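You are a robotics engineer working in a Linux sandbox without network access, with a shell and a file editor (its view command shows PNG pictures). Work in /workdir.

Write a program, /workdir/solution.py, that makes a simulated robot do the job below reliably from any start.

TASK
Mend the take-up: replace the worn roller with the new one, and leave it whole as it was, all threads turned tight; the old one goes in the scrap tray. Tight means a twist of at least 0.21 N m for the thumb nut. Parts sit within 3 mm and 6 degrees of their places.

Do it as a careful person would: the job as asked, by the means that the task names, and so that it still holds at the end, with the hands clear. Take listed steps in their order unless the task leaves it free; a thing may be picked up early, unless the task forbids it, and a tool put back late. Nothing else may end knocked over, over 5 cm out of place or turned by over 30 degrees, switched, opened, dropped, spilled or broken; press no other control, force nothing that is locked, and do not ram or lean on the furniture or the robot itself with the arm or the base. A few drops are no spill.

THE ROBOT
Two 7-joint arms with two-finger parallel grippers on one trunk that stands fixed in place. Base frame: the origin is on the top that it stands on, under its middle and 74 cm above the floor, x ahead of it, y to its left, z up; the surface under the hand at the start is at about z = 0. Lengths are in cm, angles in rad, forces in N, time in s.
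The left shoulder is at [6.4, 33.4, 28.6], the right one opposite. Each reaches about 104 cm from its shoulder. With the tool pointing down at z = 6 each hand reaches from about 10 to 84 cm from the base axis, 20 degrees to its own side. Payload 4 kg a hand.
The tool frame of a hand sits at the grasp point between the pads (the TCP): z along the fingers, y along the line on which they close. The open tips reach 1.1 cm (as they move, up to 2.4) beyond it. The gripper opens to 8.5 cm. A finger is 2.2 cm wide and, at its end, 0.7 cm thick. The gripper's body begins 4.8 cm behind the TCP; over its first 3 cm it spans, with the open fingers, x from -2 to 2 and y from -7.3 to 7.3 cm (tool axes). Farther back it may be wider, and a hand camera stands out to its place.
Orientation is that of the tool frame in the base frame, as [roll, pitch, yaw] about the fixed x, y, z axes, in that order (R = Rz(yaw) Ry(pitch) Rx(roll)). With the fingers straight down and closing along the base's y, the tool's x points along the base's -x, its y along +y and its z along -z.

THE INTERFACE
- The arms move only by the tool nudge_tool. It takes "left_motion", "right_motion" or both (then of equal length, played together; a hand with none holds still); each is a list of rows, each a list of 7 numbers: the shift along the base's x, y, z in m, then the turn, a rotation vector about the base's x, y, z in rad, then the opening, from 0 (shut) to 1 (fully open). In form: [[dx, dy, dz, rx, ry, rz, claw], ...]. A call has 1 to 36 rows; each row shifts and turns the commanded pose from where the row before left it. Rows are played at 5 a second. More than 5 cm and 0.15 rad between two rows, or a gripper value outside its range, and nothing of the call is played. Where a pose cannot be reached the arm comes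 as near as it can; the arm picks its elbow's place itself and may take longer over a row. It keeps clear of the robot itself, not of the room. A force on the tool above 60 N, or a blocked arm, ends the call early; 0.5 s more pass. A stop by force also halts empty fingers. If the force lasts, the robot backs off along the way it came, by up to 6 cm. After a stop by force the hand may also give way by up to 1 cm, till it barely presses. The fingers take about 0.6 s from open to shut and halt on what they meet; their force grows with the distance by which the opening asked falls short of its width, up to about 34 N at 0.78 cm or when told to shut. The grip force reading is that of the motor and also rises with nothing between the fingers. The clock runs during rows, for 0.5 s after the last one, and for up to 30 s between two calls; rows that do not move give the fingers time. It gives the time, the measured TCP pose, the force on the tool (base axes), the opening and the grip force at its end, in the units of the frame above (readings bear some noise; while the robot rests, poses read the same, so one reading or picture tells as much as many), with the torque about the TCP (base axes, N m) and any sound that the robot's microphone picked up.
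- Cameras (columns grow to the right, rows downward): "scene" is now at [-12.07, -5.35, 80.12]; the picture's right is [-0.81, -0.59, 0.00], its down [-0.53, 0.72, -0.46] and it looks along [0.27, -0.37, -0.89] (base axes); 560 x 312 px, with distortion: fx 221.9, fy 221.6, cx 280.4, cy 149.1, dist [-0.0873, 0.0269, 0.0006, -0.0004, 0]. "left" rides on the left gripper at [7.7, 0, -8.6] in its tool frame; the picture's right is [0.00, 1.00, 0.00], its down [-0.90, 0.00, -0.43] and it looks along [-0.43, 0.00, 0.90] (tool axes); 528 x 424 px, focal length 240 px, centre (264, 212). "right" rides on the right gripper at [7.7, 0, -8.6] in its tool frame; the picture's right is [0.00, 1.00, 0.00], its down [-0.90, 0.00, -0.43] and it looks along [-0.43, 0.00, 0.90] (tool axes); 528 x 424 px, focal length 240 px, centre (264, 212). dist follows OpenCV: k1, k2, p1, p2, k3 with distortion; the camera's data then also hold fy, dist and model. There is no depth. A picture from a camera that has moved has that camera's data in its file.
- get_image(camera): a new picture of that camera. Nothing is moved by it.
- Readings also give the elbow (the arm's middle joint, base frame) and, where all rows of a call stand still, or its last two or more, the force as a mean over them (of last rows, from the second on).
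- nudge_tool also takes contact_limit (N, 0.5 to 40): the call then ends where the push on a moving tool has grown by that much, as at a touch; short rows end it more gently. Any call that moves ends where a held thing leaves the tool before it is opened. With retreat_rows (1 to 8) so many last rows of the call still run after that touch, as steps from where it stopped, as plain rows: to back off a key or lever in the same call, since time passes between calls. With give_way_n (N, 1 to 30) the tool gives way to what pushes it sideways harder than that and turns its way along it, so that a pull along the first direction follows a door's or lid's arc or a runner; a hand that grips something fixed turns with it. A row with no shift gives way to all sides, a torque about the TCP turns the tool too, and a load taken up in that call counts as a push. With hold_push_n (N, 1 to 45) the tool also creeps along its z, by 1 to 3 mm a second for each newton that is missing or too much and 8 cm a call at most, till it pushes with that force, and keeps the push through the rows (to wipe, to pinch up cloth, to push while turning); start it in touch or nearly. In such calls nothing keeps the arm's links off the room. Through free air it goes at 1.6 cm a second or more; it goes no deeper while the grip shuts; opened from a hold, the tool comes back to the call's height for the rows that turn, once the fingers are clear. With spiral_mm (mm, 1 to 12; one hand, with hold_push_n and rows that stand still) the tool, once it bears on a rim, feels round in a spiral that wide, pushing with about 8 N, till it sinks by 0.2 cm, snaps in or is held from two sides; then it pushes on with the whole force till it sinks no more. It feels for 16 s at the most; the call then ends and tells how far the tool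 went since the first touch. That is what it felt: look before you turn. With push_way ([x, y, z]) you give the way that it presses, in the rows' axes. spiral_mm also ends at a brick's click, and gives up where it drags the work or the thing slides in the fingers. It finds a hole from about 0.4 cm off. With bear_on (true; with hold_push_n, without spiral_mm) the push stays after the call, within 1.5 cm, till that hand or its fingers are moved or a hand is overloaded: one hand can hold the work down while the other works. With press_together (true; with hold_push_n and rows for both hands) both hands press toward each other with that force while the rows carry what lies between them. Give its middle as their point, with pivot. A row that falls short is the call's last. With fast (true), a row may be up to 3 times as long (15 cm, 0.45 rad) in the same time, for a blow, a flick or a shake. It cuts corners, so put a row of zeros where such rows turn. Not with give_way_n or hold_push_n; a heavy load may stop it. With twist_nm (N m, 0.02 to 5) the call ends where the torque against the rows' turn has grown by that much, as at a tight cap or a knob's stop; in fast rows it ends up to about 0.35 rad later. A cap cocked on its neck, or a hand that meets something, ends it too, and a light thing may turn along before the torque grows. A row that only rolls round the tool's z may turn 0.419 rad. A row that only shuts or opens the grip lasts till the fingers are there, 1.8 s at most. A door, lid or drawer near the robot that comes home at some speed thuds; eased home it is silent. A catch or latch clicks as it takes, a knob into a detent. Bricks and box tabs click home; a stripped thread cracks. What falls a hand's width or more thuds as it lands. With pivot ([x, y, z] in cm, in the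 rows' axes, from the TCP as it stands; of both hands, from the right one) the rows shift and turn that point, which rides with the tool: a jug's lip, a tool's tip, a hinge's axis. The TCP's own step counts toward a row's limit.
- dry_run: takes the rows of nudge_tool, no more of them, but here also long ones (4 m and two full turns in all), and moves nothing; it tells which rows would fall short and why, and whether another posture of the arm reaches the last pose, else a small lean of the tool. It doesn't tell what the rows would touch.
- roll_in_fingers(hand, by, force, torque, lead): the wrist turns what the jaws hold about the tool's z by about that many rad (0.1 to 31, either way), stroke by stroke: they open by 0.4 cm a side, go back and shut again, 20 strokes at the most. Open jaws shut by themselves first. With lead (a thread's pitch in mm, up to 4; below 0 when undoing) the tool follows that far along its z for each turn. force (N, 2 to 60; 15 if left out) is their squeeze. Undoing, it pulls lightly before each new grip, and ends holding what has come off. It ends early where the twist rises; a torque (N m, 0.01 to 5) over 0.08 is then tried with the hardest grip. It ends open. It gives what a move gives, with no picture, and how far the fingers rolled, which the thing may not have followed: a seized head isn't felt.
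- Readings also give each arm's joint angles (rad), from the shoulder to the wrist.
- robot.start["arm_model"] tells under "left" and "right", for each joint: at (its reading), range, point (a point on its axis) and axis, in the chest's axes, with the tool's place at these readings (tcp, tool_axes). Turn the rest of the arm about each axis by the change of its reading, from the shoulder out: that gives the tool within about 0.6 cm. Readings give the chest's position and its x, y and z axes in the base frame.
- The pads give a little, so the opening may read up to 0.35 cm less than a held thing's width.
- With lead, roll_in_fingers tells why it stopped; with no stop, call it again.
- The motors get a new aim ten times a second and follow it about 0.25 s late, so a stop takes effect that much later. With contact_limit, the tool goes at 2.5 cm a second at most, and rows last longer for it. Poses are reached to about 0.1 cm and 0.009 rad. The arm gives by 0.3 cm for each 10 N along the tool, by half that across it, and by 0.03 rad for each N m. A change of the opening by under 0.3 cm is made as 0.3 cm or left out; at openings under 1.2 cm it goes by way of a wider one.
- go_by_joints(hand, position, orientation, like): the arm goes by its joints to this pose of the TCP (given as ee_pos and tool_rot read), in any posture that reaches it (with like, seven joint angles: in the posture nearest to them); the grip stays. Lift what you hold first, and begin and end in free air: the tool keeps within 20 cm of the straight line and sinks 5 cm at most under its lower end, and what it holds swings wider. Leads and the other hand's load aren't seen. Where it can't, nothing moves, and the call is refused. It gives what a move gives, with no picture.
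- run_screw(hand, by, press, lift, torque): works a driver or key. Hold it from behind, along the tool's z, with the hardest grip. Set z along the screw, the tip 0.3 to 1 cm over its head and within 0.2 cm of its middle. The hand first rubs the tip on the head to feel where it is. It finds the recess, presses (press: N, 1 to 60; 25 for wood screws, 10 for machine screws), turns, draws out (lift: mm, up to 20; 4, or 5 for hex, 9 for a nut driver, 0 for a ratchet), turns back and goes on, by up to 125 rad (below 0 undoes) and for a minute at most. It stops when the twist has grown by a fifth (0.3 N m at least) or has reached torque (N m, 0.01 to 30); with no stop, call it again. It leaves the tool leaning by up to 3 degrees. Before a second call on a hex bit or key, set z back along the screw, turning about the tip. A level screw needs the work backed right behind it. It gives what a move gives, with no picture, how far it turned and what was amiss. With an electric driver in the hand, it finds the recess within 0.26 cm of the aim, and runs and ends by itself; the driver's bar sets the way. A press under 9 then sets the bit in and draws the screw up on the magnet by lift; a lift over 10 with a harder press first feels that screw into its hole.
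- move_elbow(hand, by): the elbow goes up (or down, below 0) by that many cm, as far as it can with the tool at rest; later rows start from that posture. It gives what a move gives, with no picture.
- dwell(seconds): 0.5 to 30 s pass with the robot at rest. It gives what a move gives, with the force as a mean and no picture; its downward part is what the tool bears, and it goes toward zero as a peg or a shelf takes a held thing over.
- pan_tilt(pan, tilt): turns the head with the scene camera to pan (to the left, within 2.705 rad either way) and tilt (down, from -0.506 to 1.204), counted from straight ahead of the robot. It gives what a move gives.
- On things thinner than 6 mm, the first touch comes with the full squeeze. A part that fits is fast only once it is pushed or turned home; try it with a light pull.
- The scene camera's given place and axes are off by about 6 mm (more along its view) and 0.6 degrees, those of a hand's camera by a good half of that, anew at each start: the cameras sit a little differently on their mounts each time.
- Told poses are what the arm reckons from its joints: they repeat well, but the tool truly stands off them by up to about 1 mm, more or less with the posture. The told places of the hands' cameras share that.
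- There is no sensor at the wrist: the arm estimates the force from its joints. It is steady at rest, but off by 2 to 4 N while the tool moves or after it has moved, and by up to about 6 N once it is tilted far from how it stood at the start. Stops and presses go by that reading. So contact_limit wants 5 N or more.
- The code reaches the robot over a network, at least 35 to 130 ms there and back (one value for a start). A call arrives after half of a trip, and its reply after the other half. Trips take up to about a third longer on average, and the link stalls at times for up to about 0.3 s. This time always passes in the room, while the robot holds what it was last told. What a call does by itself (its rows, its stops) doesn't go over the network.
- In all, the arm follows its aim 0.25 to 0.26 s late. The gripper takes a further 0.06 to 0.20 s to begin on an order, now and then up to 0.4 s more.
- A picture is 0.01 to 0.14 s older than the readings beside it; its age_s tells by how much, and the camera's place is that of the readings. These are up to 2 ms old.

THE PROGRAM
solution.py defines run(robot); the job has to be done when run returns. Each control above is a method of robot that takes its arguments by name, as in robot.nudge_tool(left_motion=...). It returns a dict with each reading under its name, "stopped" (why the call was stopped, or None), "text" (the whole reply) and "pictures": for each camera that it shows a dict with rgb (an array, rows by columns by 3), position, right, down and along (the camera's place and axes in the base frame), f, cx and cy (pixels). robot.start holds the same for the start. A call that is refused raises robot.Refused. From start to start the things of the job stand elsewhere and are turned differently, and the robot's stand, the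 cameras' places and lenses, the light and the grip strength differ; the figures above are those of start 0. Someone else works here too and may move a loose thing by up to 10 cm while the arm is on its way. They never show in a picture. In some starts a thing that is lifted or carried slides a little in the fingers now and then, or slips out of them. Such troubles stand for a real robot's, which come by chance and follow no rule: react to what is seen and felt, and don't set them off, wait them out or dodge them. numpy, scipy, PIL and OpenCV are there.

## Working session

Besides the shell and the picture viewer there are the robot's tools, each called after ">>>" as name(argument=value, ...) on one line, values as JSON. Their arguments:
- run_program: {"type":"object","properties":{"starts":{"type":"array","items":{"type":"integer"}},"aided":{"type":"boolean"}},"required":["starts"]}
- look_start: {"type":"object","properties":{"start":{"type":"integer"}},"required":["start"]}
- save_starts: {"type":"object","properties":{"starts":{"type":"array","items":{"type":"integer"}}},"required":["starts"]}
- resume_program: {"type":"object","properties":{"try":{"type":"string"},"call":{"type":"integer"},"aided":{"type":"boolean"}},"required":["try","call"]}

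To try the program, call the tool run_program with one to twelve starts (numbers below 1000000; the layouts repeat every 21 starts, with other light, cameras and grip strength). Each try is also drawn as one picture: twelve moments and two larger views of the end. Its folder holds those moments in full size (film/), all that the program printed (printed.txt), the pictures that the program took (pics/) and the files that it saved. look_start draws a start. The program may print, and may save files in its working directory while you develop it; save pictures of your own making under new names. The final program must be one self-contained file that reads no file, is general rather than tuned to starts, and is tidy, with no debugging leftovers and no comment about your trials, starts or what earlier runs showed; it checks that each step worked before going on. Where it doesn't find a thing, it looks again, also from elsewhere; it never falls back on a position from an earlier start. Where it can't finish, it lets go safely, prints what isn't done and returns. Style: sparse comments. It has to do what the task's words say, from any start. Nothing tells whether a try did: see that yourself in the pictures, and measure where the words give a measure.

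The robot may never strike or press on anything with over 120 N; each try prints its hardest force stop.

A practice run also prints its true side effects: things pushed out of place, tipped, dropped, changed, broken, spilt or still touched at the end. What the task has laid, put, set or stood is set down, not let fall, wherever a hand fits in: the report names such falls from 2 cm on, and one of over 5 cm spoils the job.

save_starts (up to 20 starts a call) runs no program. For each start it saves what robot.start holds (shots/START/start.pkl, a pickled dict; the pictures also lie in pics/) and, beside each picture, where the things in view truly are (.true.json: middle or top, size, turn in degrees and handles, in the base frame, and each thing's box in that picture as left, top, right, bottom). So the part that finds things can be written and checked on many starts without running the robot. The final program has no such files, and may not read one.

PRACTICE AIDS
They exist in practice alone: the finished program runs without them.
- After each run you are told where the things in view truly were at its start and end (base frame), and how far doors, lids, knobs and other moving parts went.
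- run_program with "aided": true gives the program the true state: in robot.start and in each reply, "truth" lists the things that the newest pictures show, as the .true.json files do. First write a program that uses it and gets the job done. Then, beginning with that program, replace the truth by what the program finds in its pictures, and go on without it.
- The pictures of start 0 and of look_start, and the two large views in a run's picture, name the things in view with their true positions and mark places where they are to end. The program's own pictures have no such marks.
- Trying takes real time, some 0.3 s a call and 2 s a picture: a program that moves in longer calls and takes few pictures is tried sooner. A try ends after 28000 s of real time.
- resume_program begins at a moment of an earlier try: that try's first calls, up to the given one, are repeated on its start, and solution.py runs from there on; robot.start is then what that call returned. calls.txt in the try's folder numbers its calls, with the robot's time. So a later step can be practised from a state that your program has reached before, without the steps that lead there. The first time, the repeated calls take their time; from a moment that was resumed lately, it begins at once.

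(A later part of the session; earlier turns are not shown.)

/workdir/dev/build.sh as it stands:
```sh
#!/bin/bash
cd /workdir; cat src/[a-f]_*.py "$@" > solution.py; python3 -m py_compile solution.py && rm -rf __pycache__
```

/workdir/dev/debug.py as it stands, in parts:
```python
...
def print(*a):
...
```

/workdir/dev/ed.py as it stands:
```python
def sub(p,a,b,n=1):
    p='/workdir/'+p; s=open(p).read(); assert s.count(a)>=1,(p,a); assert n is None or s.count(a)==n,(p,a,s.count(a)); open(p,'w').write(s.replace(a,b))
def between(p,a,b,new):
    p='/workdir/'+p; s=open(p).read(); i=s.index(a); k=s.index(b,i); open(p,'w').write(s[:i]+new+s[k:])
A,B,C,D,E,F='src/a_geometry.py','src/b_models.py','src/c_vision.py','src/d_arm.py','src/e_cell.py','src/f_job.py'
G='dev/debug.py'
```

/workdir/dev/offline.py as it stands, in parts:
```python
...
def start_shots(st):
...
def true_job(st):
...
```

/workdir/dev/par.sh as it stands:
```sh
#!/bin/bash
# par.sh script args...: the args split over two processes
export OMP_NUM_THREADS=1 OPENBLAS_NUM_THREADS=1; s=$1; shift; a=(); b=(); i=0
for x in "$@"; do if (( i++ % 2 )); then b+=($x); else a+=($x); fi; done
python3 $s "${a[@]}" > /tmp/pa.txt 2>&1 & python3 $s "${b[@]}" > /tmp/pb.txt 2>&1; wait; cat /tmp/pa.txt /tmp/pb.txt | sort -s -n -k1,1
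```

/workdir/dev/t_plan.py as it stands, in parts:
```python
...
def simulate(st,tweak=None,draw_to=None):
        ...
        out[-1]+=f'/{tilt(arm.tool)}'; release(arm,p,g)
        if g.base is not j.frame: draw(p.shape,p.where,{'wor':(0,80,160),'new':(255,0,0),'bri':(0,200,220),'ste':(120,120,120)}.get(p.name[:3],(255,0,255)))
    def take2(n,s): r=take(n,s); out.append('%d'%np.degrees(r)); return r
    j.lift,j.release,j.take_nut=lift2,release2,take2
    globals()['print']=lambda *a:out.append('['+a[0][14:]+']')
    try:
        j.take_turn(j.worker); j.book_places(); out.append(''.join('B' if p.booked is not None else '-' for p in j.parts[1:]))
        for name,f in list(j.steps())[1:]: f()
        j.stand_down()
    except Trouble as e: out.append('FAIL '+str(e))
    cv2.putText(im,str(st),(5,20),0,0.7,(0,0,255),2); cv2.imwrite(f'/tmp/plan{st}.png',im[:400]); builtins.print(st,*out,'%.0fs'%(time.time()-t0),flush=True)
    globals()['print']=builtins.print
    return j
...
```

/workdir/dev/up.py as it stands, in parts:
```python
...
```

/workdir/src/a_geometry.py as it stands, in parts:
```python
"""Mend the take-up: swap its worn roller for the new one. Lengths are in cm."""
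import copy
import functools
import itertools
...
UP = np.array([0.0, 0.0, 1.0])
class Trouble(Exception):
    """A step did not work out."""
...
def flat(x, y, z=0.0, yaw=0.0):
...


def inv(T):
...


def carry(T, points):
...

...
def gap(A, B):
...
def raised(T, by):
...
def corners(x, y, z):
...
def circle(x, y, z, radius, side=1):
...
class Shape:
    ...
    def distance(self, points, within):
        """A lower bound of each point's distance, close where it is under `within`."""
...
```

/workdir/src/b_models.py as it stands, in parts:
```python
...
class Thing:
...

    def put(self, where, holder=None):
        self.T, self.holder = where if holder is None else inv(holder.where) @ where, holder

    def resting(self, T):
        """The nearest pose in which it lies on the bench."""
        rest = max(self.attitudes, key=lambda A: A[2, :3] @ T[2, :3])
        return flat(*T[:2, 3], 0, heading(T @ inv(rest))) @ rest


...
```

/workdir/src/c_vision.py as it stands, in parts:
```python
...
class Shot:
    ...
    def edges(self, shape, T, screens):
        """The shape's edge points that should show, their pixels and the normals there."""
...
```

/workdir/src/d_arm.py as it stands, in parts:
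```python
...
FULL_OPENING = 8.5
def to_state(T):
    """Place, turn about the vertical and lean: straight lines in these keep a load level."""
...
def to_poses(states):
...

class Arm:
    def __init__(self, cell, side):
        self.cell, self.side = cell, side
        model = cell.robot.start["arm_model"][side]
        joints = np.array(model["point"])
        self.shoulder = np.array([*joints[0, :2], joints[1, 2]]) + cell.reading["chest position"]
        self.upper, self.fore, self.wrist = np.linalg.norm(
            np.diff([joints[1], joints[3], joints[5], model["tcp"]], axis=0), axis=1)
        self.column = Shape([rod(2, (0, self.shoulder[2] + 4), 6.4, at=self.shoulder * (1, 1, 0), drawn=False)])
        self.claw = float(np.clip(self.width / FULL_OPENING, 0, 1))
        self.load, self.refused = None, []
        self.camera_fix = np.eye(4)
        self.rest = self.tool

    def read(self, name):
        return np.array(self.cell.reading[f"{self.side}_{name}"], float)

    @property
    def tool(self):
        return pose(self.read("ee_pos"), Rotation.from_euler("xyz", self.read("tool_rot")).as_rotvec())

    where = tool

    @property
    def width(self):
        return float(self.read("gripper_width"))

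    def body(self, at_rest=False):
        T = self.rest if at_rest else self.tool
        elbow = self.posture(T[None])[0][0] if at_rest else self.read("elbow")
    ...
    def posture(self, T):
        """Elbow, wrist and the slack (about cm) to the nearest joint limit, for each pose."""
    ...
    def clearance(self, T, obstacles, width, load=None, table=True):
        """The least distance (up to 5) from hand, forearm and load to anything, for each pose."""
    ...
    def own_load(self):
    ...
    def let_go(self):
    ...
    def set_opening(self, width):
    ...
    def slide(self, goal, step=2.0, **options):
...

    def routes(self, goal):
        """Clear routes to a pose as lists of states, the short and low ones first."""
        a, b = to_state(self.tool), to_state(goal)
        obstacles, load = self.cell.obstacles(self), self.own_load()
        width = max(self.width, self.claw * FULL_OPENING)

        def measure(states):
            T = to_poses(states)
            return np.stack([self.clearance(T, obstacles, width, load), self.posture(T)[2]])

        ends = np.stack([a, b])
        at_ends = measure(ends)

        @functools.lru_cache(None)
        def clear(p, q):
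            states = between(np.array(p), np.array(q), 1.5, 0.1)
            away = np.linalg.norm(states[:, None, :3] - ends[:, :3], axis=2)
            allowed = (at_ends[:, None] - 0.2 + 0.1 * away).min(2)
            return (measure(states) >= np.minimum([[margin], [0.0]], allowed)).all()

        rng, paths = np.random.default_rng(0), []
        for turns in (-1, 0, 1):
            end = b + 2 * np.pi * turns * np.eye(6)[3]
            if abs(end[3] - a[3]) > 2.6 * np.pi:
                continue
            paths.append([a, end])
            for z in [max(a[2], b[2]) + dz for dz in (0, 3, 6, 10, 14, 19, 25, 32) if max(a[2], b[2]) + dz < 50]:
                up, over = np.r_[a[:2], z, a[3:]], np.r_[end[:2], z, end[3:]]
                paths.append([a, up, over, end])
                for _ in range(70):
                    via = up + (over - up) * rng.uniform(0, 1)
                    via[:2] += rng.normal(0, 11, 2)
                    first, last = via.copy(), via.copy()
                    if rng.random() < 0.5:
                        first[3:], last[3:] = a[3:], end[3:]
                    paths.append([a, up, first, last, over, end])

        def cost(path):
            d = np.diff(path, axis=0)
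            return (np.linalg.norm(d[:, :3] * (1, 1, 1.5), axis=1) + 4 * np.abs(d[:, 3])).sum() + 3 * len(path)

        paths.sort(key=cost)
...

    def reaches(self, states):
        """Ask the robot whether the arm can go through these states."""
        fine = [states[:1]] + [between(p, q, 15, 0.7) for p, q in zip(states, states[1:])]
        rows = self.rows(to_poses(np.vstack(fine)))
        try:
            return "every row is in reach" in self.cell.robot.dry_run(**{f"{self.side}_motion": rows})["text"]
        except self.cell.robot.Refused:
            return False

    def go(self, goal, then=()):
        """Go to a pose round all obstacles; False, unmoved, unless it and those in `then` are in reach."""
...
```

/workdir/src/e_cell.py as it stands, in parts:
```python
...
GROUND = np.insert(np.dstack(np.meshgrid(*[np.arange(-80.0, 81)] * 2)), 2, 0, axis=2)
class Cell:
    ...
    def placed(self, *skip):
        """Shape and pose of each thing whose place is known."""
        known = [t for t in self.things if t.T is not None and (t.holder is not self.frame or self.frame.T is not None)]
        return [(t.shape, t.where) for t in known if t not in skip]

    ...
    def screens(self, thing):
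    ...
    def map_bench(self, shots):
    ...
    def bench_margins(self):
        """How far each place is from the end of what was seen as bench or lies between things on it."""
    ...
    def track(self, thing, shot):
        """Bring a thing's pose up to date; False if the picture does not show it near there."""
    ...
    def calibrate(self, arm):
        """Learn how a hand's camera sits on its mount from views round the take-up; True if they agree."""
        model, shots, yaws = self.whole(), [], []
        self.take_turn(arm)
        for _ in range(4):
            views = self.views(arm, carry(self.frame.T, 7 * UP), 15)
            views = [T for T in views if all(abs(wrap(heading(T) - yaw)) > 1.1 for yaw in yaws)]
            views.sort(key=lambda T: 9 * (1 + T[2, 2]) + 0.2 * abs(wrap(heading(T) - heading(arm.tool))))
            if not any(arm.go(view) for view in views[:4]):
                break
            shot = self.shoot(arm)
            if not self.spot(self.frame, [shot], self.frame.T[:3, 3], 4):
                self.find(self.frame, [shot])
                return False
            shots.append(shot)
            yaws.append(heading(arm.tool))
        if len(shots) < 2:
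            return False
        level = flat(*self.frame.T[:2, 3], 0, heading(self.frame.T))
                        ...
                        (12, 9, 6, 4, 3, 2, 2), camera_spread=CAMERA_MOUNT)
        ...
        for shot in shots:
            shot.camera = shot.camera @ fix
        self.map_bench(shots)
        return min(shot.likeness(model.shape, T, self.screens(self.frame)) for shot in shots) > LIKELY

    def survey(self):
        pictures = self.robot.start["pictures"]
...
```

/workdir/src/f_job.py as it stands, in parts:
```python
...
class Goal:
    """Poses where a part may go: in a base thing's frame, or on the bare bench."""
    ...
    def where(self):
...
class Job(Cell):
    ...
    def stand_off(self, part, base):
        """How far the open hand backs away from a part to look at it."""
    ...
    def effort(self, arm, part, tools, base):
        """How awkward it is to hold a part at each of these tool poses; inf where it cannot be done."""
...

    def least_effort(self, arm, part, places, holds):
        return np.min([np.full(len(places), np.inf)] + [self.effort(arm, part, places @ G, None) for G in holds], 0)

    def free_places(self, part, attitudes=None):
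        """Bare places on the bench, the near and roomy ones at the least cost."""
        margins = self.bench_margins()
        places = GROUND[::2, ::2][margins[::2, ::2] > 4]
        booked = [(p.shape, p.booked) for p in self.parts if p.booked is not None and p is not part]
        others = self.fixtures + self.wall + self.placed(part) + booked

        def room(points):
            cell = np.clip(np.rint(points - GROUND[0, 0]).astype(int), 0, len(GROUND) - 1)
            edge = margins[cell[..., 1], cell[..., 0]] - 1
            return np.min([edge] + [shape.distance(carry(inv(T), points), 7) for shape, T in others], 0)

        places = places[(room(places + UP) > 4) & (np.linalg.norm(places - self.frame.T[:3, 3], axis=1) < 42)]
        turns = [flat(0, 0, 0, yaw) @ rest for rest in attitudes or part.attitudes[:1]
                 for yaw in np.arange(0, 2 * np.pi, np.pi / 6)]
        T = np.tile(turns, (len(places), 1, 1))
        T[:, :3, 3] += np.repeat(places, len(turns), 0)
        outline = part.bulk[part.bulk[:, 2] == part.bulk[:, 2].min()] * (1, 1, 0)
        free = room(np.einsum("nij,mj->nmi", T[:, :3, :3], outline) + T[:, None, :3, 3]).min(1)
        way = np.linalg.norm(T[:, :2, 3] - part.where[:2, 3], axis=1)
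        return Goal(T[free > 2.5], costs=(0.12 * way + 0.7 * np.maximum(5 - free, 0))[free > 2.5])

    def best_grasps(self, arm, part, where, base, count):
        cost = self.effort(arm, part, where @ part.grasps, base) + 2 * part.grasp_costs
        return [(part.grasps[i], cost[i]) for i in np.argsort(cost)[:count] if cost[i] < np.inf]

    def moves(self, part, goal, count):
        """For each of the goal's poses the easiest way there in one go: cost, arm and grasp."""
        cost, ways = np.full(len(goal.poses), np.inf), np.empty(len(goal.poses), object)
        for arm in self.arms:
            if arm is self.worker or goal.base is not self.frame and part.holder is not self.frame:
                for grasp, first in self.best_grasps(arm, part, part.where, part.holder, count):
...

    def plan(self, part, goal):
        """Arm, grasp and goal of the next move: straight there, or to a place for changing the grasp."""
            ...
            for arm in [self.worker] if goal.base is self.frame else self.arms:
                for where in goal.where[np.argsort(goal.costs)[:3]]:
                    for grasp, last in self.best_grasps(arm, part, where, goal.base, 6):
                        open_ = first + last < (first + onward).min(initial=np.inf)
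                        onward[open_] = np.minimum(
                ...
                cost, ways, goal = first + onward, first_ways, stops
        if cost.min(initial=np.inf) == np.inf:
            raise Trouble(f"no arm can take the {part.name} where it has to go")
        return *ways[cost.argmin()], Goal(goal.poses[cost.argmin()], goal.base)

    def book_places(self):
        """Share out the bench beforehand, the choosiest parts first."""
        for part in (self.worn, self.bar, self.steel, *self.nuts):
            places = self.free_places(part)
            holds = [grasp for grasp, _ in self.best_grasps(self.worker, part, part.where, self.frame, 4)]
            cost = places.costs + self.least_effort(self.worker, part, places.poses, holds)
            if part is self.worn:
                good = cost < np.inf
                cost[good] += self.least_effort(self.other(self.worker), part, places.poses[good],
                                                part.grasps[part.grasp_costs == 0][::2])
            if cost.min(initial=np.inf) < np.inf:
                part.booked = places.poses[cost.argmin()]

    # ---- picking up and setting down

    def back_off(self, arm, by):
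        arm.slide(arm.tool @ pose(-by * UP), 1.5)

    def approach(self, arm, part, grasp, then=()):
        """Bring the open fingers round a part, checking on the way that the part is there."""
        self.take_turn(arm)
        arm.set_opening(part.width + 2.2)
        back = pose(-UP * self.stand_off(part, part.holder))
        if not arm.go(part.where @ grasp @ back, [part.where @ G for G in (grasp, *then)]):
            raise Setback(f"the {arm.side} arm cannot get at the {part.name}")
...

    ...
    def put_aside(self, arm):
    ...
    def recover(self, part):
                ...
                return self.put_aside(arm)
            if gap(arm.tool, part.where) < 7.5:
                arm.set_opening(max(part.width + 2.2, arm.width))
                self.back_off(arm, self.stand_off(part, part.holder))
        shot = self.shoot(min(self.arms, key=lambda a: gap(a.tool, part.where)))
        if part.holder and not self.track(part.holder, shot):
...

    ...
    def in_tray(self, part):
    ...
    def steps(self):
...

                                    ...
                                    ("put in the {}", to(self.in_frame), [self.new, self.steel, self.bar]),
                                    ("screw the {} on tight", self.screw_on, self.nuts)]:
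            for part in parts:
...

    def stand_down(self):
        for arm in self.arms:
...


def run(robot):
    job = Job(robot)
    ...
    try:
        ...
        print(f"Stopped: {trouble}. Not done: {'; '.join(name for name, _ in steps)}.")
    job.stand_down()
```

View /workdir/start0/pics/000_scene.png

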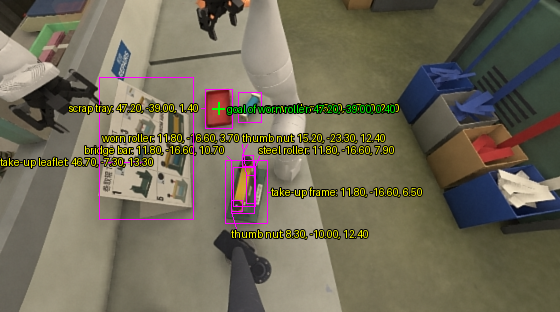

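```bash
cd /workdir && cat > /tmp/e.py <<'EOF'
exec(open('/workdir/dev/ed.py').read())
between(D,'    def routes(self, goal):','    def reaches(self, states):','''    def routes(self, goal):
        """Clear routes to a pose as lists of states: over the top if that will do, else found by search."""
        a, b = to_state(self.tool), to_state(goal)
        obstacles, load = self.cell.obstacles(self), self.own_load()
        width = max(self.width, self.claw * FULL_OPENING)

        def measure(states):
            T = to_poses(states)
            return np.stack([self.clearance(T, obstacles, width, load), self.posture(T)[2]])

        def advance(p, q):
            """The states from p toward q as far as they keep the margin, which narrows at the ends."""
            states = between(p, q, 1.5, 0.1)
            away = np.linalg.norm(states[:, None, :3] - np.stack([a, b])[:, :3], axis=2)
            allowed = np.minimum([[margin], [0.0]], (at_ends[:, None] - 0.2 + 0.1 * away).min(2))
            return states[np.cumprod((measure(states) >= allowed).all(0)) > 0]

        at_ends = measure(np.stack([a, b]))
        ends = [b + 2 * np.pi * turns * np.eye(6)[3] for turns in (-1, 0, 1)]
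        ends = sorted((end for end in ends if abs(end[3] - a[3]) < 2.6 * np.pi), key=lambda end: apart(a, end))
        for margin in (2.0, 1.0, 0.4):
            for rise, end in itertools.product((0, 4, 8, 14, 22), ends):
                z = max(a[2], b[2]) + rise
                path = [a, np.r_[a[:2], z, a[3:]], np.r_[end[:2], z, end[3:]], end]
                if z < 50 and all(arrives(advance(p, q), q) for p, q in zip(path, path[1:])):
                    yield shortened(path, advance)
                    break
            for _ in range(2):
                path = search(a, ends, advance, self.cell.rng)
                if path is None:
                    break
                yield shortened(path, advance)

''')
sub(D,'class Arm:','''def apart(a, b):
    return np.linalg.norm((a - b) * (1, 1, 1, 7, 20, 20), axis=-1)


def arrives(states, goal):
    return len(states) > 0 and apart(states[-1], goal) < 1e-6


def search(start, ends, advance, rng):
    """Grow random trees from the start and from the ends until they meet."""
    trees = [[start]], [[end] for end in ends]

    def grow(tree, target):
        branch = tree[apart(np.array([branch[-1] for branch in tree]), target).argmin()]
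        states = advance(branch[-1], target)
        if len(states) > 1 or arrives(states, target):
            tree.append(branch + [states[-1 if arrives(states, target) else -2]])
            return tree[-1]
        return None

    for i in range(500):
        tree, other = trees[i % 2], trees[1 - i % 2]
        target = tree[rng.integers(len(tree))][-1] + rng.normal(0, (9, 9, 7, 1.0, 0.12, 0.12))
        target[2], target[4:] = min(target[2] + 4, 48), target[4:] * rng.uniform(0.3, 1)
        first = grow(tree, target)
        second = first and grow(other, first[-1])
        if second and arrives(second, first[-1]):
            return (first + second[-2::-1])[::1 - 2 * (i % 2)]
    return None


def shortened(path, advance):
    short, i = [path[0]], 0
    while i < len(path) - 1:
        i = next((k for k in range(len(path) - 1, i + 1, -1) if arrives(advance(path[i], path[k]), path[k])), i + 1)
        short.append(path[i])
    return short


class Arm:''')
sub(F,'''                for where in goal.where[np.argsort(goal.costs)[:3]]:
                    for grasp, last in self.best_grasps(arm, part, where, goal.base, 6):
                        open_ =''','''                for i in np.argsort(goal.costs)[:3]:
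                    for grasp, last in self.best_grasps(arm, part, goal.where[i], goal.base, 6):
                        last += goal.costs[i]
                        open_ =''')
sub(F,'self.screw_on, self.nuts)]','self.screw_on, self.nuts[::-1])]')
EOF
python3 /tmp/e.py && dev/par.sh dev/t_plan.py $(seq 0 20)
```

```text
0 BBBBB 157 firL0/0 67 secL0/0 briL0/0 steL0/0 worL0/0 worR0/0 newR0/0 newL0/0 steL0/0 briL0/0 secL0/0 -67 firL0/0 -157 10s
1 BBBBB 157 firL0/0 67 secL0/0 briL0/0 steL0/0 worL0/0 worR8/8 newL14/14 steL0/0 briL0/0 secL0/0 -67 firL0/0 -157 6s
2 BBBBB 67 firL0/0 157 secL0/0 briL0/0 steL0/0 worL0/0 worR0/0 newR25/25 newL0/0 steL0/0 briL0/0 secL0/0 -157 firL0/0 -112 14s
3 BBBBB 157 firL0/0 157 secL0/0 briL0/0 steL0/0 worL0/0 worR0/0 newR0/0 newL0/0 steL0/0 briL0/0 secL0/0 -157 firL0/0 -157 9s
4 BBBBB 157 firL0/0 157 secL0/0 briL0/0 steL0/0 worL0/0 worR0/0 newR0/0 newL0/0 steL0/0 briL0/0 secL0/0 -157 firL0/0 -157 10s
5 BBBBB 157 firL0/0 67 secL0/0 briL0/0 steL0/0 worL0/0 worR0/0 newR0/0 newL0/0 steL0/0 briL0/0 secL0/0 -67 firL0/0 -157 9s
6 BBBBB 157 firL0/0 67 secL0/0 briL0/0 steL0/0 worL0/0 worR0/0 newL14/14 steL0/0 briL0/0 secL0/0 -67 firL0/0 -157 10s
7 BBBBB 157 firL0/0 67 secL0/0 briL0/0 steL0/0 worL0/0 worR8/8 newL24/24 steL0/0 briL0/0 secL0/0 -67 firL0/0 -157 10s
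8 BBBBB 157 firR0/0 157 secR0/0 briR0/0 steR8/8 worR12/12 newL0/0 newR14/14 steR8/8 briR0/0 secR0/0 -157 firR0/0 -157 9s
9 BBBBB 157 firL0/0 157 secL0/0 briL0/0 steL0/0 worL0/0 worR0/0 newR8/8 newL0/0 steL0/0 briL0/0 secL0/0 -157 firL0/0 -157 8s
10 BBBBB 157 firL0/0 67 secL0/0 briL0/0 steL0/0 worL0/0 worR0/0 newL0/0 steL0/0 briL0/0 secL0/0 -67 firL0/0 -157 8s
11 BBBBB 157 firL0/0 157 secL0/0 briL0/0 steL0/0 worL0/0 worR0/0 newL24/24 steL0/0 briL0/0 secL0/0 -157 firL0/0 -157 10s
12 BBBBB 157 firL0/0 157 secL0/0 briL0/0 steL0/0 worL0/0 worR0/0 newR8/8 newL0/0 steL0/0 briL0/0 secL0/0 -157 firL0/0 -157 9s
13 BBBBB 157 firL0/0 157 secL0/0 briL0/0 steL0/0 worL0/0 worR8/8 newL24/24 steL0/0 briL0/0 secL0/0 -157 firL0/0 -157 6s
14 BB-BB 157 firL0/0 157 secL0/0 FAIL no arm can take the bridge bar where it has to go 3s
15 BBBBB 157 firL0/0 67 secL0/0 briL0/0 steL0/0 worL0/0 worR0/0 newR8/8 newL0/0 steL0/0 briL0/0 secL0/0 -67 firL0/0 -157 11s
16 BBBB- 157 firL0/0 157 secL0 FAIL there is no place to put the second thumb nut 3s
17 BBBBB 157 firL0/0 67 secL0/0 briL0/0 steL0/0 worL0/0 worR0/0 newR16/16 newL0/0 steL0/0 briL0/0 secL0/0 -67 firL0/0 -157 13s
18 BBBBB 157 firL0/0 157 secL0/0 briL0/0 steL0/0 worL0/0 worR0/0 newL12/12 steL0/0 briL0/0 secL0/0 -157 firL0/0 -157 11s
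19 BBBBB 67 firR0/0 157 secR0/0 briR0/0 steR0/0 worR12/12 newR14/14 steR0/0 briR0/0 secR0/0 -157 firR0/0 -67 10s
20 BBBBB 157 firL0/0 157 secL0/0 briL0/0 steL0/0 worL0/0 worR0/0 newL14/14 steL0/0 briL0/0 secL0/0 -157 firL0/0 -157 9s
```

```bash
cd /workdir && grep -n "def search\|def shortened\|nuts\[::-1\]" src/*.py && python3 dev/up.py /tmp/m.png 1 c3 /tmp/plan14.png /tmp/plan16.png /tmp/plan7.png /tmp/plan8.png /tmp/plan11.png /tmp/plan13.png
```

```text
src/d_arm.py:39:def search(start, ends, advance, rng):
src/d_arm.py:62:def shortened(path, advance):
src/f_job.py:378:                                    ("screw the {} on tight", self.screw_on, self.nuts[::-1])]:
```

View /tmp/m.png

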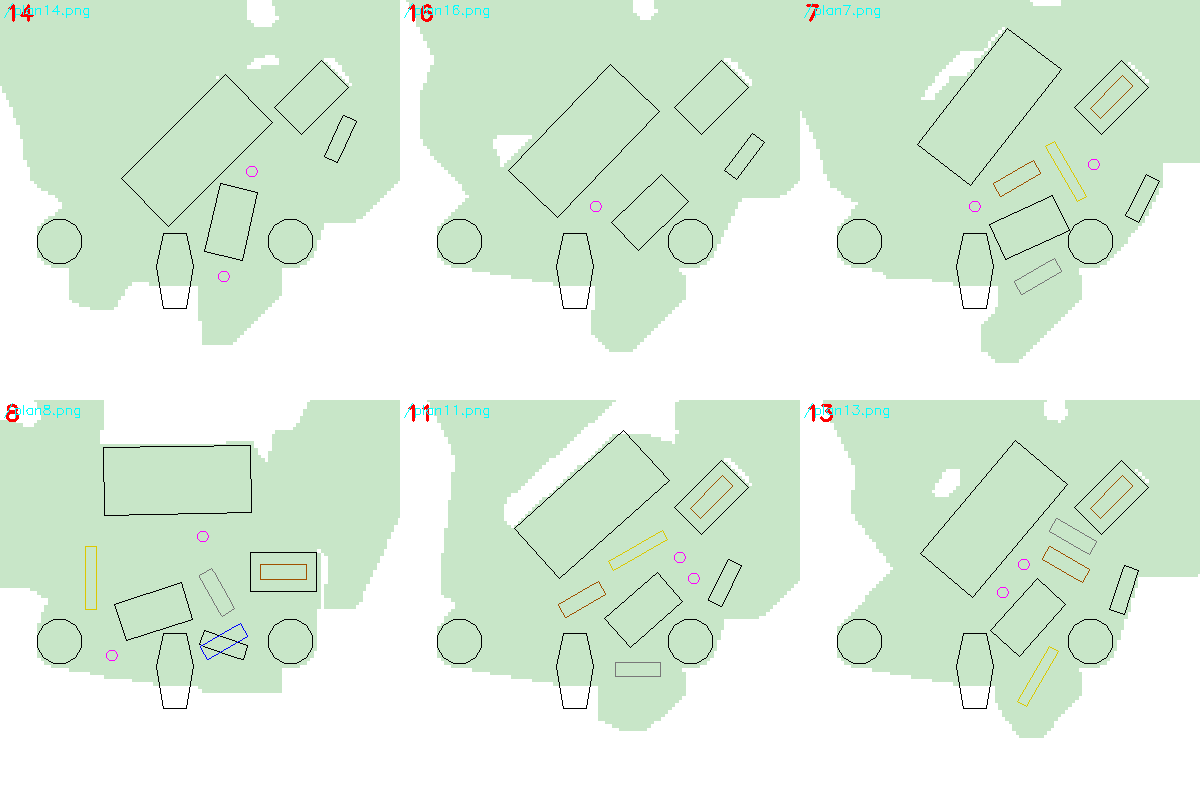

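```bash
cd /workdir && cat > dev/x6.py <<'EOF'
exec(open('/workdir/dev/offline.py').read())
for st in map(int,sys.argv[1:]):
    j=true_job(st); j.map_bench(start_shots(st).values())
    for part in (j.bar,j.nuts[0]):
        im=np.full((400,400,3),255,np.uint8); px=lambda P:np.c_[(50-P[:,1])*3.5,(75-P[:,0])*3.5].astype(np.int32)
        m=j.bench_margins(); im[cv2.remap(m,*np.float32(np.meshgrid(np.arange(400),np.arange(400))[::-1]*np.array(-1/3.5)+np.array([75+80,50+80])[:,None,None]),cv2.INTER_NEAREST)>0]=(200,230,200)
        def draw(sh,T,col): cv2.polylines(im,[cv2.convexHull(px(carry(T,sh.corners[carry(T,sh.corners)[:,2]<15])))],True,col,1)
        for sh,T in j.fixtures+j.placed(*j.parts[1:])+j.wall: draw(sh,T,(0,0,0))
        pl=j.free_places(part)
        holds=[g for g,_ in j.best_grasps(j.worker,part,part.where,j.frame,30)]
        c4=j.least_effort(j.worker,part,pl.poses,holds[:4]); c=j.least_effort(j.worker,part,pl.poses,holds)
        for q in px(pl.poses[:,:3,3]): cv2.circle(im,tuple(q),1,(150,150,150),-1)
        for q in px(pl.poses[c<np.inf,:3,3]): cv2.circle(im,tuple(q),2,(255,0,0),-1)
        for q in px(pl.poses[c4<np.inf,:3,3]): cv2.circle(im,tuple(q),2,(0,0,255),-1)
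        cv2.imwrite(f'/tmp/r{st}_{part.name[:3]}.png',im)
EOF
dev/par.sh dev/x6.py 14 16 7; python3 dev/up.py /tmp/m.png 1 c3 /tmp/r{14,16,7}_bri.png /tmp/r{14,16,7}_fir.png; python3 dev/up.py /tmp/m2.png 1.3 c2 shots/14/pics/000_scene.png shots/16/pics/000_scene.png
```

```text
(no output)
```

View /tmp/m.png

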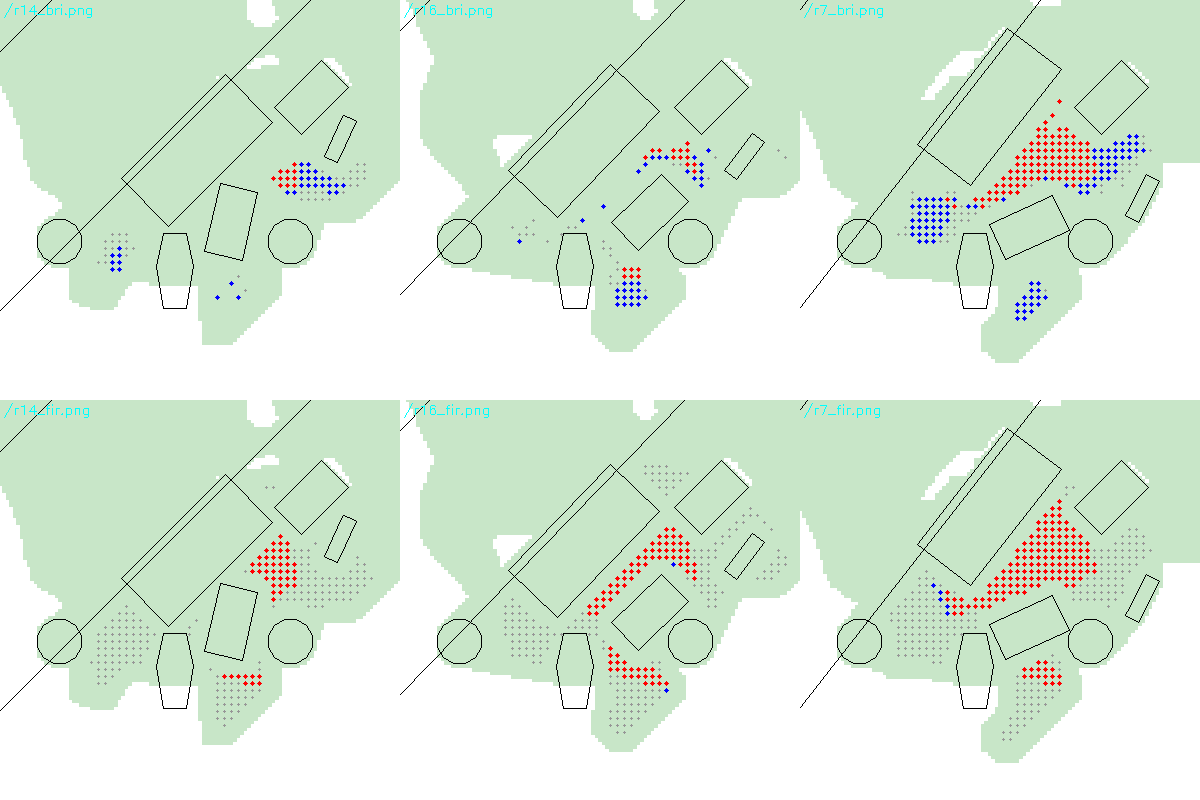

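View /tmp/m2.png

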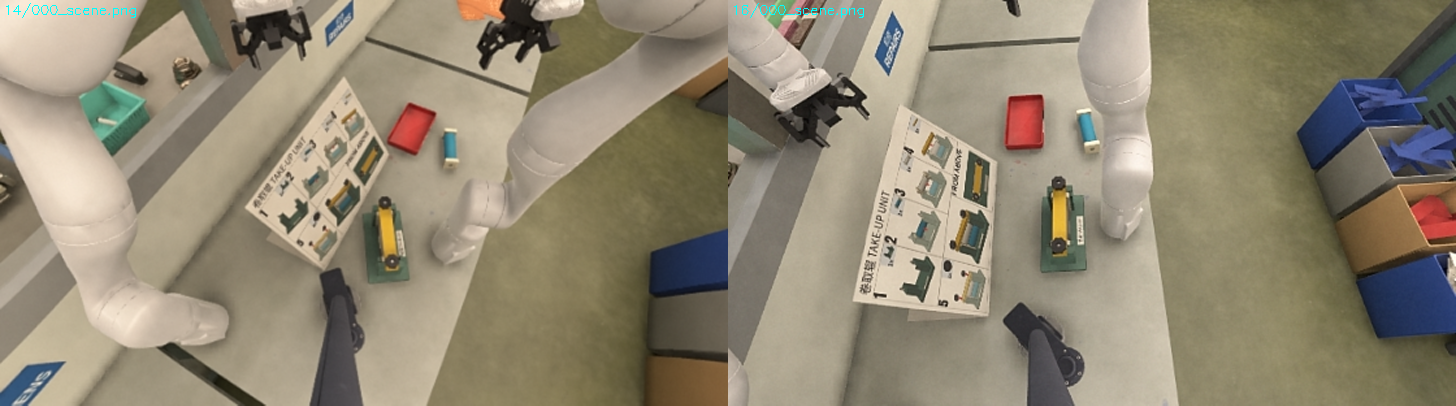

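```bash
cd /workdir && cat > /tmp/e.py <<'EOF'
exec(open('/workdir/dev/ed.py').read())
between(F,'    def least_effort(self','    def best_grasps(self','''    def free_places(self, part, attitudes=None):
        """Bare places on the bench, the near and roomy ones at the least cost."""
        margins = self.bench_margins()
        places = GROUND[::2, ::2][margins[::2, ::2] > 3]
        others = self.fixtures + self.wall + self.placed(part)

        def room(points):
            cell = np.clip(np.rint(points - GROUND[0, 0]).astype(int), 0, len(GROUND) - 1)
            edge = margins[cell[..., 1], cell[..., 0]] - 1.5
            return np.min([edge] + [shape.distance(carry(inv(T), points), 7) for shape, T in others], 0)

        places = places[(room(places + UP) > 3) & (np.linalg.norm(places - self.frame.T[:3, 3], axis=1) < 42)]
        turns = [flat(0, 0, 0, yaw) @ rest for rest in attitudes or part.attitudes[:1]
                 for yaw in np.arange(0, 2 * np.pi, np.pi / 6)]
        T = np.tile(turns, (len(places), 1, 1))
        T[:, :3, 3] += np.repeat(places, len(turns), 0)
        free = room(part.outline(T)).min(1)
        T, free = T[free > 1.6], free[free > 1.6]
        way = np.linalg.norm(T[:, :2, 3] - part.where[:2, 3], axis=1)
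        return Goal(T, costs=0.12 * way + 0.4 * np.maximum(4.5 - free, 0) ** 2 + self.crowding(part, T))

    def crowding(self, part, poses):
        """The cost of lying on or near the places booked for other parts."""
        cost = np.zeros(len(poses))
        for other in self.parts:
            if other.booked is not None and other is not part:
                free = other.shape.distance(carry(inv(other.booked), part.outline(poses)), 0).min(1)
                cost += np.maximum(4.5 - free, 0) ** 2
        return cost

''')
between(F,'    def book_places(self):','    # ---- picking up and','''    def book_places(self):
        """Share out the bench beforehand, so that no part takes the only place that suits another."""
        options, trials = {}, []
        for part in self.parts[1:]:
            places = self.free_places(part)
            cost = self.moves(part, places, 20)[0]
            if part is self.worn:
                cost += np.minimum(self.onward(part, places.poses, self.in_tray(part), cost < np.inf), 30)
            if (cost < np.inf).any():
                options[part] = places.poses[cost < np.inf], cost[cost < np.inf]
        for _ in range(60):
            total = 0.0
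            for part in self.rng.permutation(list(options)):
                poses, cost = options[part]
                cost = cost + self.crowding(part, poses)
                i = (cost + self.rng.uniform(0, 3, len(cost))).argmin()
                part.booked, total = poses[i], total + cost[i]
            trials.append((total, {part: part.booked for part in options}))
            for part in options:
                part.booked = None
        for part, place in min(trials, key=lambda trial: trial[0])[1].items():
            part.booked = place

''')
between(F,'    def plan(self, part, goal):','        if cost.min(initial=np.inf) == np.inf:\n            raise Trouble(f"no arm','''    def onward(self, part, stops, goal, wanted):
        """The cost of going on to a goal from each of the wanted stops."""
        cost = np.full(len(stops), np.inf)
        for arm in [self.worker] if goal.base is self.frame else self.arms:
            for i in np.argsort(goal.costs)[:3]:
                for grasp, last in self.best_grasps(arm, part, goal.where[i], goal.base, 8):
                    last += goal.costs[i] + 3 * (arm is not self.worker)
                    useful = wanted & (last < cost)
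                    cost[useful] = np.minimum(cost[useful], last + self.effort(arm, part, stops[useful] @ grasp, None))
        return cost

    def plan(self, part, goal):
        """Arm, grasp and goal of the next move: straight there, or to a place for changing the grasp."""
        cost, ways = self.moves(part, goal, 60 if goal.base else 20)
        if goal.base and cost.min() > 14:
            stops = self.free_places(part, part.attitudes)
            total, first_ways = self.moves(part, stops, 20)
            total += self.onward(part, stops.poses, goal, total < total.min(initial=np.inf) + 15)
            if total.min(initial=np.inf) < cost.min() - 4:
                cost, ways, goal = total, first_ways, stops
''')
sub(B,'''    def resting(self, T):''','''    def outline(self, poses):
        """Points across its middle, at each of these poses."""
        points = self.bulk[self.bulk[:, 2] == self.bulk[:, 2].min()] * (1, 1, 0)
        return np.einsum("nij,mj->nmi", poses[:, :3, :3], points) + poses[:, None, :3, 3]

    def resting(self, T):''')
EOF
python3 /tmp/e.py && dev/par.sh dev/t_plan.py $(seq 0 20); python3 dev/up.py /tmp/m.png 0.66 c6 $(for i in $(seq 0 20); do echo /tmp/plan$i.png; done)
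```

```text
0 BBBBB 157 firL0/0 67 secL0/0 briL0/0 steL0/0 worL0/0 worR0/0 newR0/0 newL0/0 steL0/0 briL0/0 secL0/0 -67 firL0/0 -157 22s
1 BBBBB 157 firL0/0 67 secL0/0 briL0/0 steL0/0 worL0/0 worR0/0 newL14/14 steL0/0 briL0/0 secL0/0 -67 firL0/0 -157 13s
2 BBBBB 67 firL0/0 157 secL0/0 briL0/0 steL0/0 worL0/0 worR0/0 newR25/25 newL0/0 steL0/0 briL0/0 secL0/0 -157 firL0/0 -112 33s
3 BBBBB 157 firL0/0 157 secL0/0 briL0/0 steL0/0 worL0/0 worR0/0 newR0/0 newL0/0 steL0/0 briL0/0 secL0/0 -157 firL0/0 -157 25s
4 BBBBB 157 firL0/0 157 secL0/0 briL0/0 steL0/0 worL0/0 worR0/0 newR0/0 newL0/0 steL0/0 briL0/0 secL0/0 -157 firL0/0 -157 23s
5 BBBBB 157 firL0/0 67 secL0/0 briL0/0 steL0/0 worL0/0 worR0/0 newR0/0 newL0/0 steL0/0 briL0/0 secL0/0 -67 firL0/0 -157 25s
6 BBBBB 157 firL0/0 67 secL0/0 briL0/0 steL0/0 worL0/0 worR0/0 newL14/14 steL0/0 briL0/0 secL0/0 -67 firL0/0 -157 23s
7 BBBBB 157 firL0/0 67 secL0/0 briL0/0 steL0/0 worL0/0 worR0/0 newL24/24 steL0/0 briL0/0 secL0/0 -67 firL0/0 -157 24s
8 BBBBB 157 firR0/0 157 secR0/0 briR0/0 steR8/8 worR12/12 newL0/0 newR12/12 steR8/8 briR0/0 secR0/0 -157 firR0/0 -157 23s
9 BBBBB 157 firL0/0 157 secL0/0 briL0/0 steL0/0 worL0/0 worR0/0 newR0/0 newL0/0 steL0/0 briL0/0 secL0/0 -157 firL0/0 -157 26s
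10 BBBBB 157 firL0/0 67 secL0/0 briL0/0 steL0/0 worL0/0 worR0/0 newL0/0 steL0/0 briL0/0 secL0/0 -67 firL0/0 -157 21s
11 BBBBB 157 firL0/0 157 secL0/0 briL0/0 steL0/0 worL0/0 worR0/0 newL24/24 steL0/0 briL0/0 secL0/0 -157 firL0/0 -157 23s
12 BBBBB 157 firL0/0 157 secL0/0 briL0/0 steL0/0 worL0/0 worR0/0 newR8/8 newL12/12 steL0/0 briL0/0 secL0/0 -157 firL0/0 -157 24s
13 BBBBB 157 firL0/0 157 secL0/0 briL0/0 steL0/0 worL0/0 worR0/0 newL24/24 steL0/0 briL0/0 secL0/0 -157 firL0/0 -157 20s
14 BBBBB 157 firL0/0 157 secL0/0 briL0/0 steL0/0 worL12/12 worR0/0 newR8/8 newL12/12 steL0/0 briL0/0 secL0/0 -157 firL0/0 -157 14s
15 BBBBB 157 firL0/0 67 secL0/0 briL0/0 steL0/0 worL0/0 worR0/0 newR8/8 newL0/0 steL0/0 briL0/0 secL0/0 -67 firL0/0 -157 30s
16 BBBBB 157 firL0/0 157 secL0/0 briL0/0 steL8/8 worL0/0 worR0/0 newR8/8 newL0/0 steL8/8 briL0/0 secL0/0 -157 firL0/0 -157 19s
17 BBBBB 157 firL0/0 67 secL0/0 briL0/0 steL0/0 worL0/0 worR0/0 newR16/16 newL0/0 steL0/0 briL0/0 secL0/0 -67 firL0/0 -157 30s
18 BBBBB 157 firL0/0 157 secL0/0 briL0/0 steL0/0 worL0/0 worR0/0 newL12/12 steL0/0 briL0/0 secL0/0 -157 firL0/0 -157 26s
19 BBBBB 67 firR0/0 157 secR0/0 briR0/0 steR0/0 worR12/12 newR14/14 steR0/0 briR0/0 secR0/0 -157 firR0/0 -67 22s
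20 BBBBB 157 firL0/0 157 secL0/0 briL0/0 steL0/0 worL0/0 worR0/0 newL14/14 steL0/0 briL0/0 secL0/0 -157 firL0/0 -157 23s
```

View /tmp/m.png

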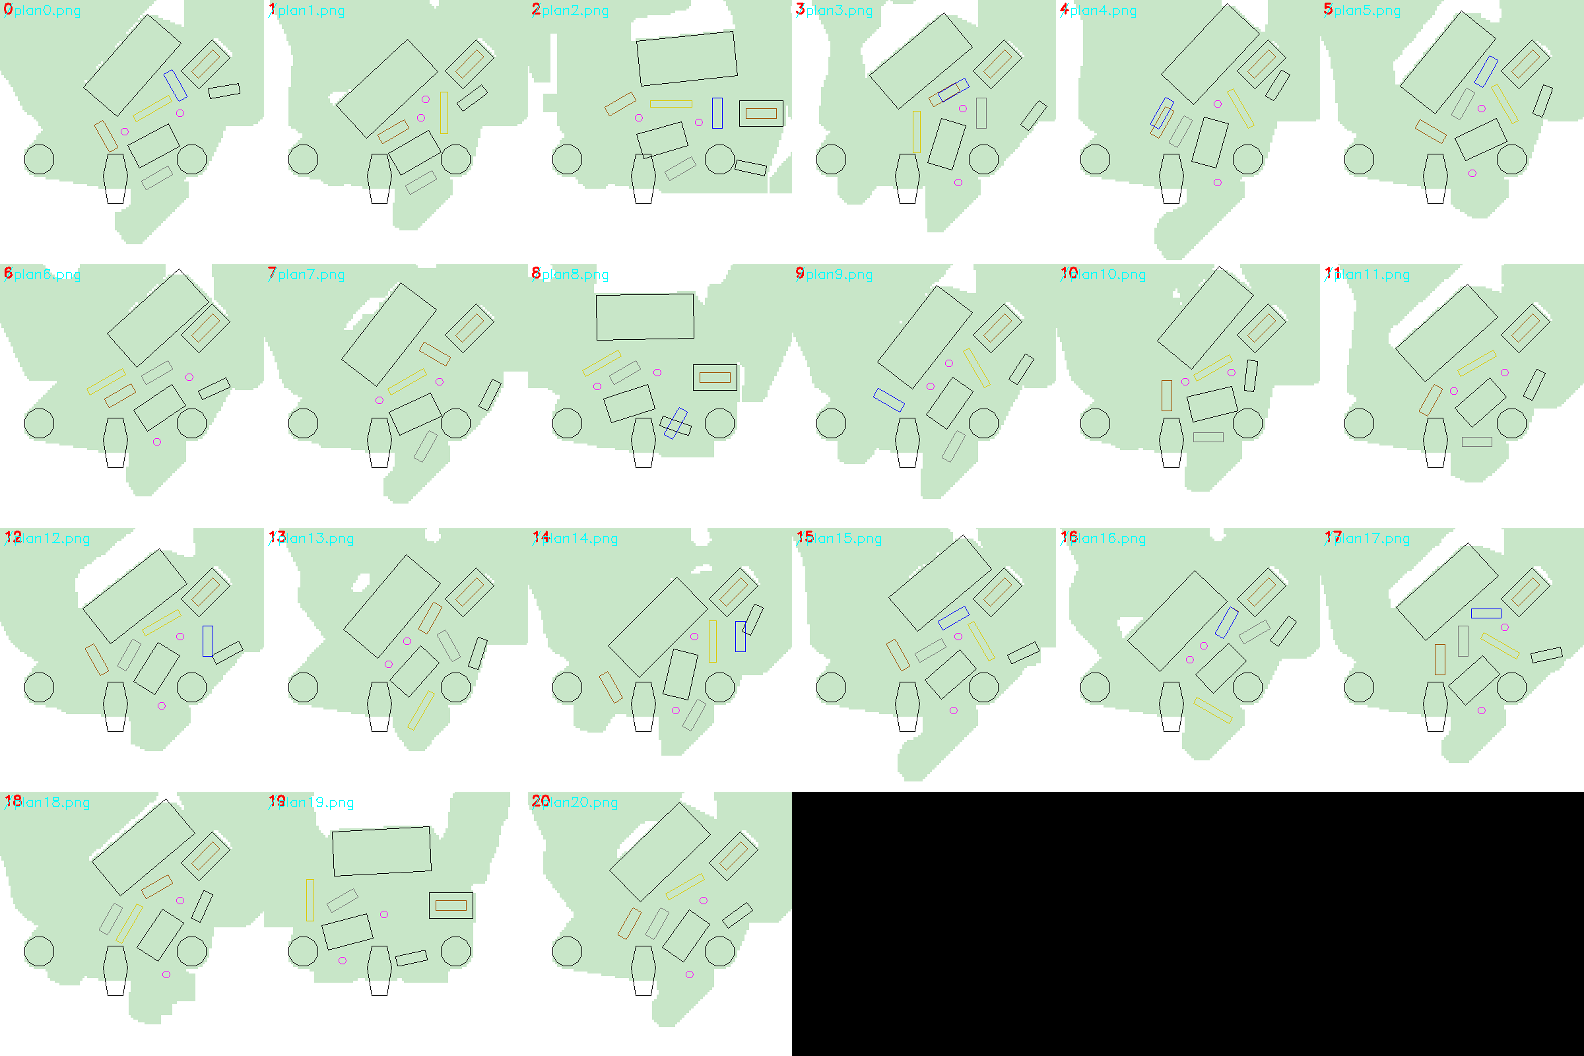

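```bash
cd /workdir && cat > /tmp/e.py <<'EOF'
exec(open('/workdir/dev/ed.py').read())
sub(E,'''            shot.camera = shot.camera @ fix
        self.map_bench(shots)
''','''            shot.camera = shot.camera @ fix
        for thing in (self.leaflet, self.tray, self.new):
            self.track(thing, max(shots, key=lambda s: len(s.edges(thing.shape, thing.T, self.screens(thing))[0])))
        self.map_bench(shots)
''')
between(F,'    def stand_down(self):','def run(robot):','''    def stand_down(self, arm):
        """Empty a hand and take it clear."""
        with contextlib.suppress(Trouble):
            if arm.load:
                self.put_aside(arm)
        if arm.load:
            arm.slide(raised(arm.tool, -arm.tool[2, 3]), 0.5, contact_limit=6)
            arm.let_go()
        self.withdraw(arm)
        arm.go(arm.rest)


''')
sub(F,'''    job.stand_down()''','''    for arm in job.arms:
        try:
            job.stand_down(arm)
        except (Trouble, robot.Refused) as trouble:
            print(f"The {arm.side} arm did not get back to its rest: {trouble}.")''')
sub(F,'''            if gap(arm.tool, part.where) < 7.5:
                arm.set_opening(max(part.width + 2.2, arm.width))
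                self.back_off(arm, self.stand_off(part, part.holder))
''','''            self.withdraw(arm)
''')
sub(F,'''    def approach(self, arm''','''    def withdraw(self, arm):
        """If the fingers are at a part, open them and back away from it."""
        part = min((p for p in self.parts if p.known), key=lambda p: gap(arm.tool, p.where), default=None)
        if part and gap(arm.tool, part.where) < 7.5:
            arm.set_opening(max(part.width + 2.2, arm.width))
            self.back_off(arm, self.stand_off(part, part.holder))

    def approach(self, arm''')
sub(B,'''    def put(self, where, holder=None):''','''    @property
    def known(self):
        return self.T is not None and (not isinstance(self.holder, Thing) or self.holder.known)

    def put(self, where, holder=None):''')
sub(E,'''        known = [t for t in self.things if t.T is not None and (t.holder is not self.frame or self.frame.T is not None)]
        return [(t.shape, t.where) for t in known if t not in skip]''','''        return [(t.shape, t.where) for t in self.things if t.known and t not in skip]''')
sub(A,'import copy\n','import contextlib\nimport copy\n')
sub('dev/t_plan.py','j.stand_down()','[j.stand_down(a) for a in j.arms]')
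EOF
python3 /tmp/e.py && dev/par.sh dev/t_plan.py 1 8 && dev/build.sh dev/debug.py
```

```text
1 BBBBB 157 firL0/0 67 secL0/0 briL0/0 steL0/0 worL0/0 worR0/0 newL14/14 steL0/0 briL0/0 secL0/0 -67 firL0/0 -157 16s
8 BBBBB 157 firR0/0 157 secR0/0 briR0/0 steR8/8 worR12/12 newL0/0 newR12/12 steR8/8 briR0/0 secR0/0 -157 firR0/0 -157 22s
```

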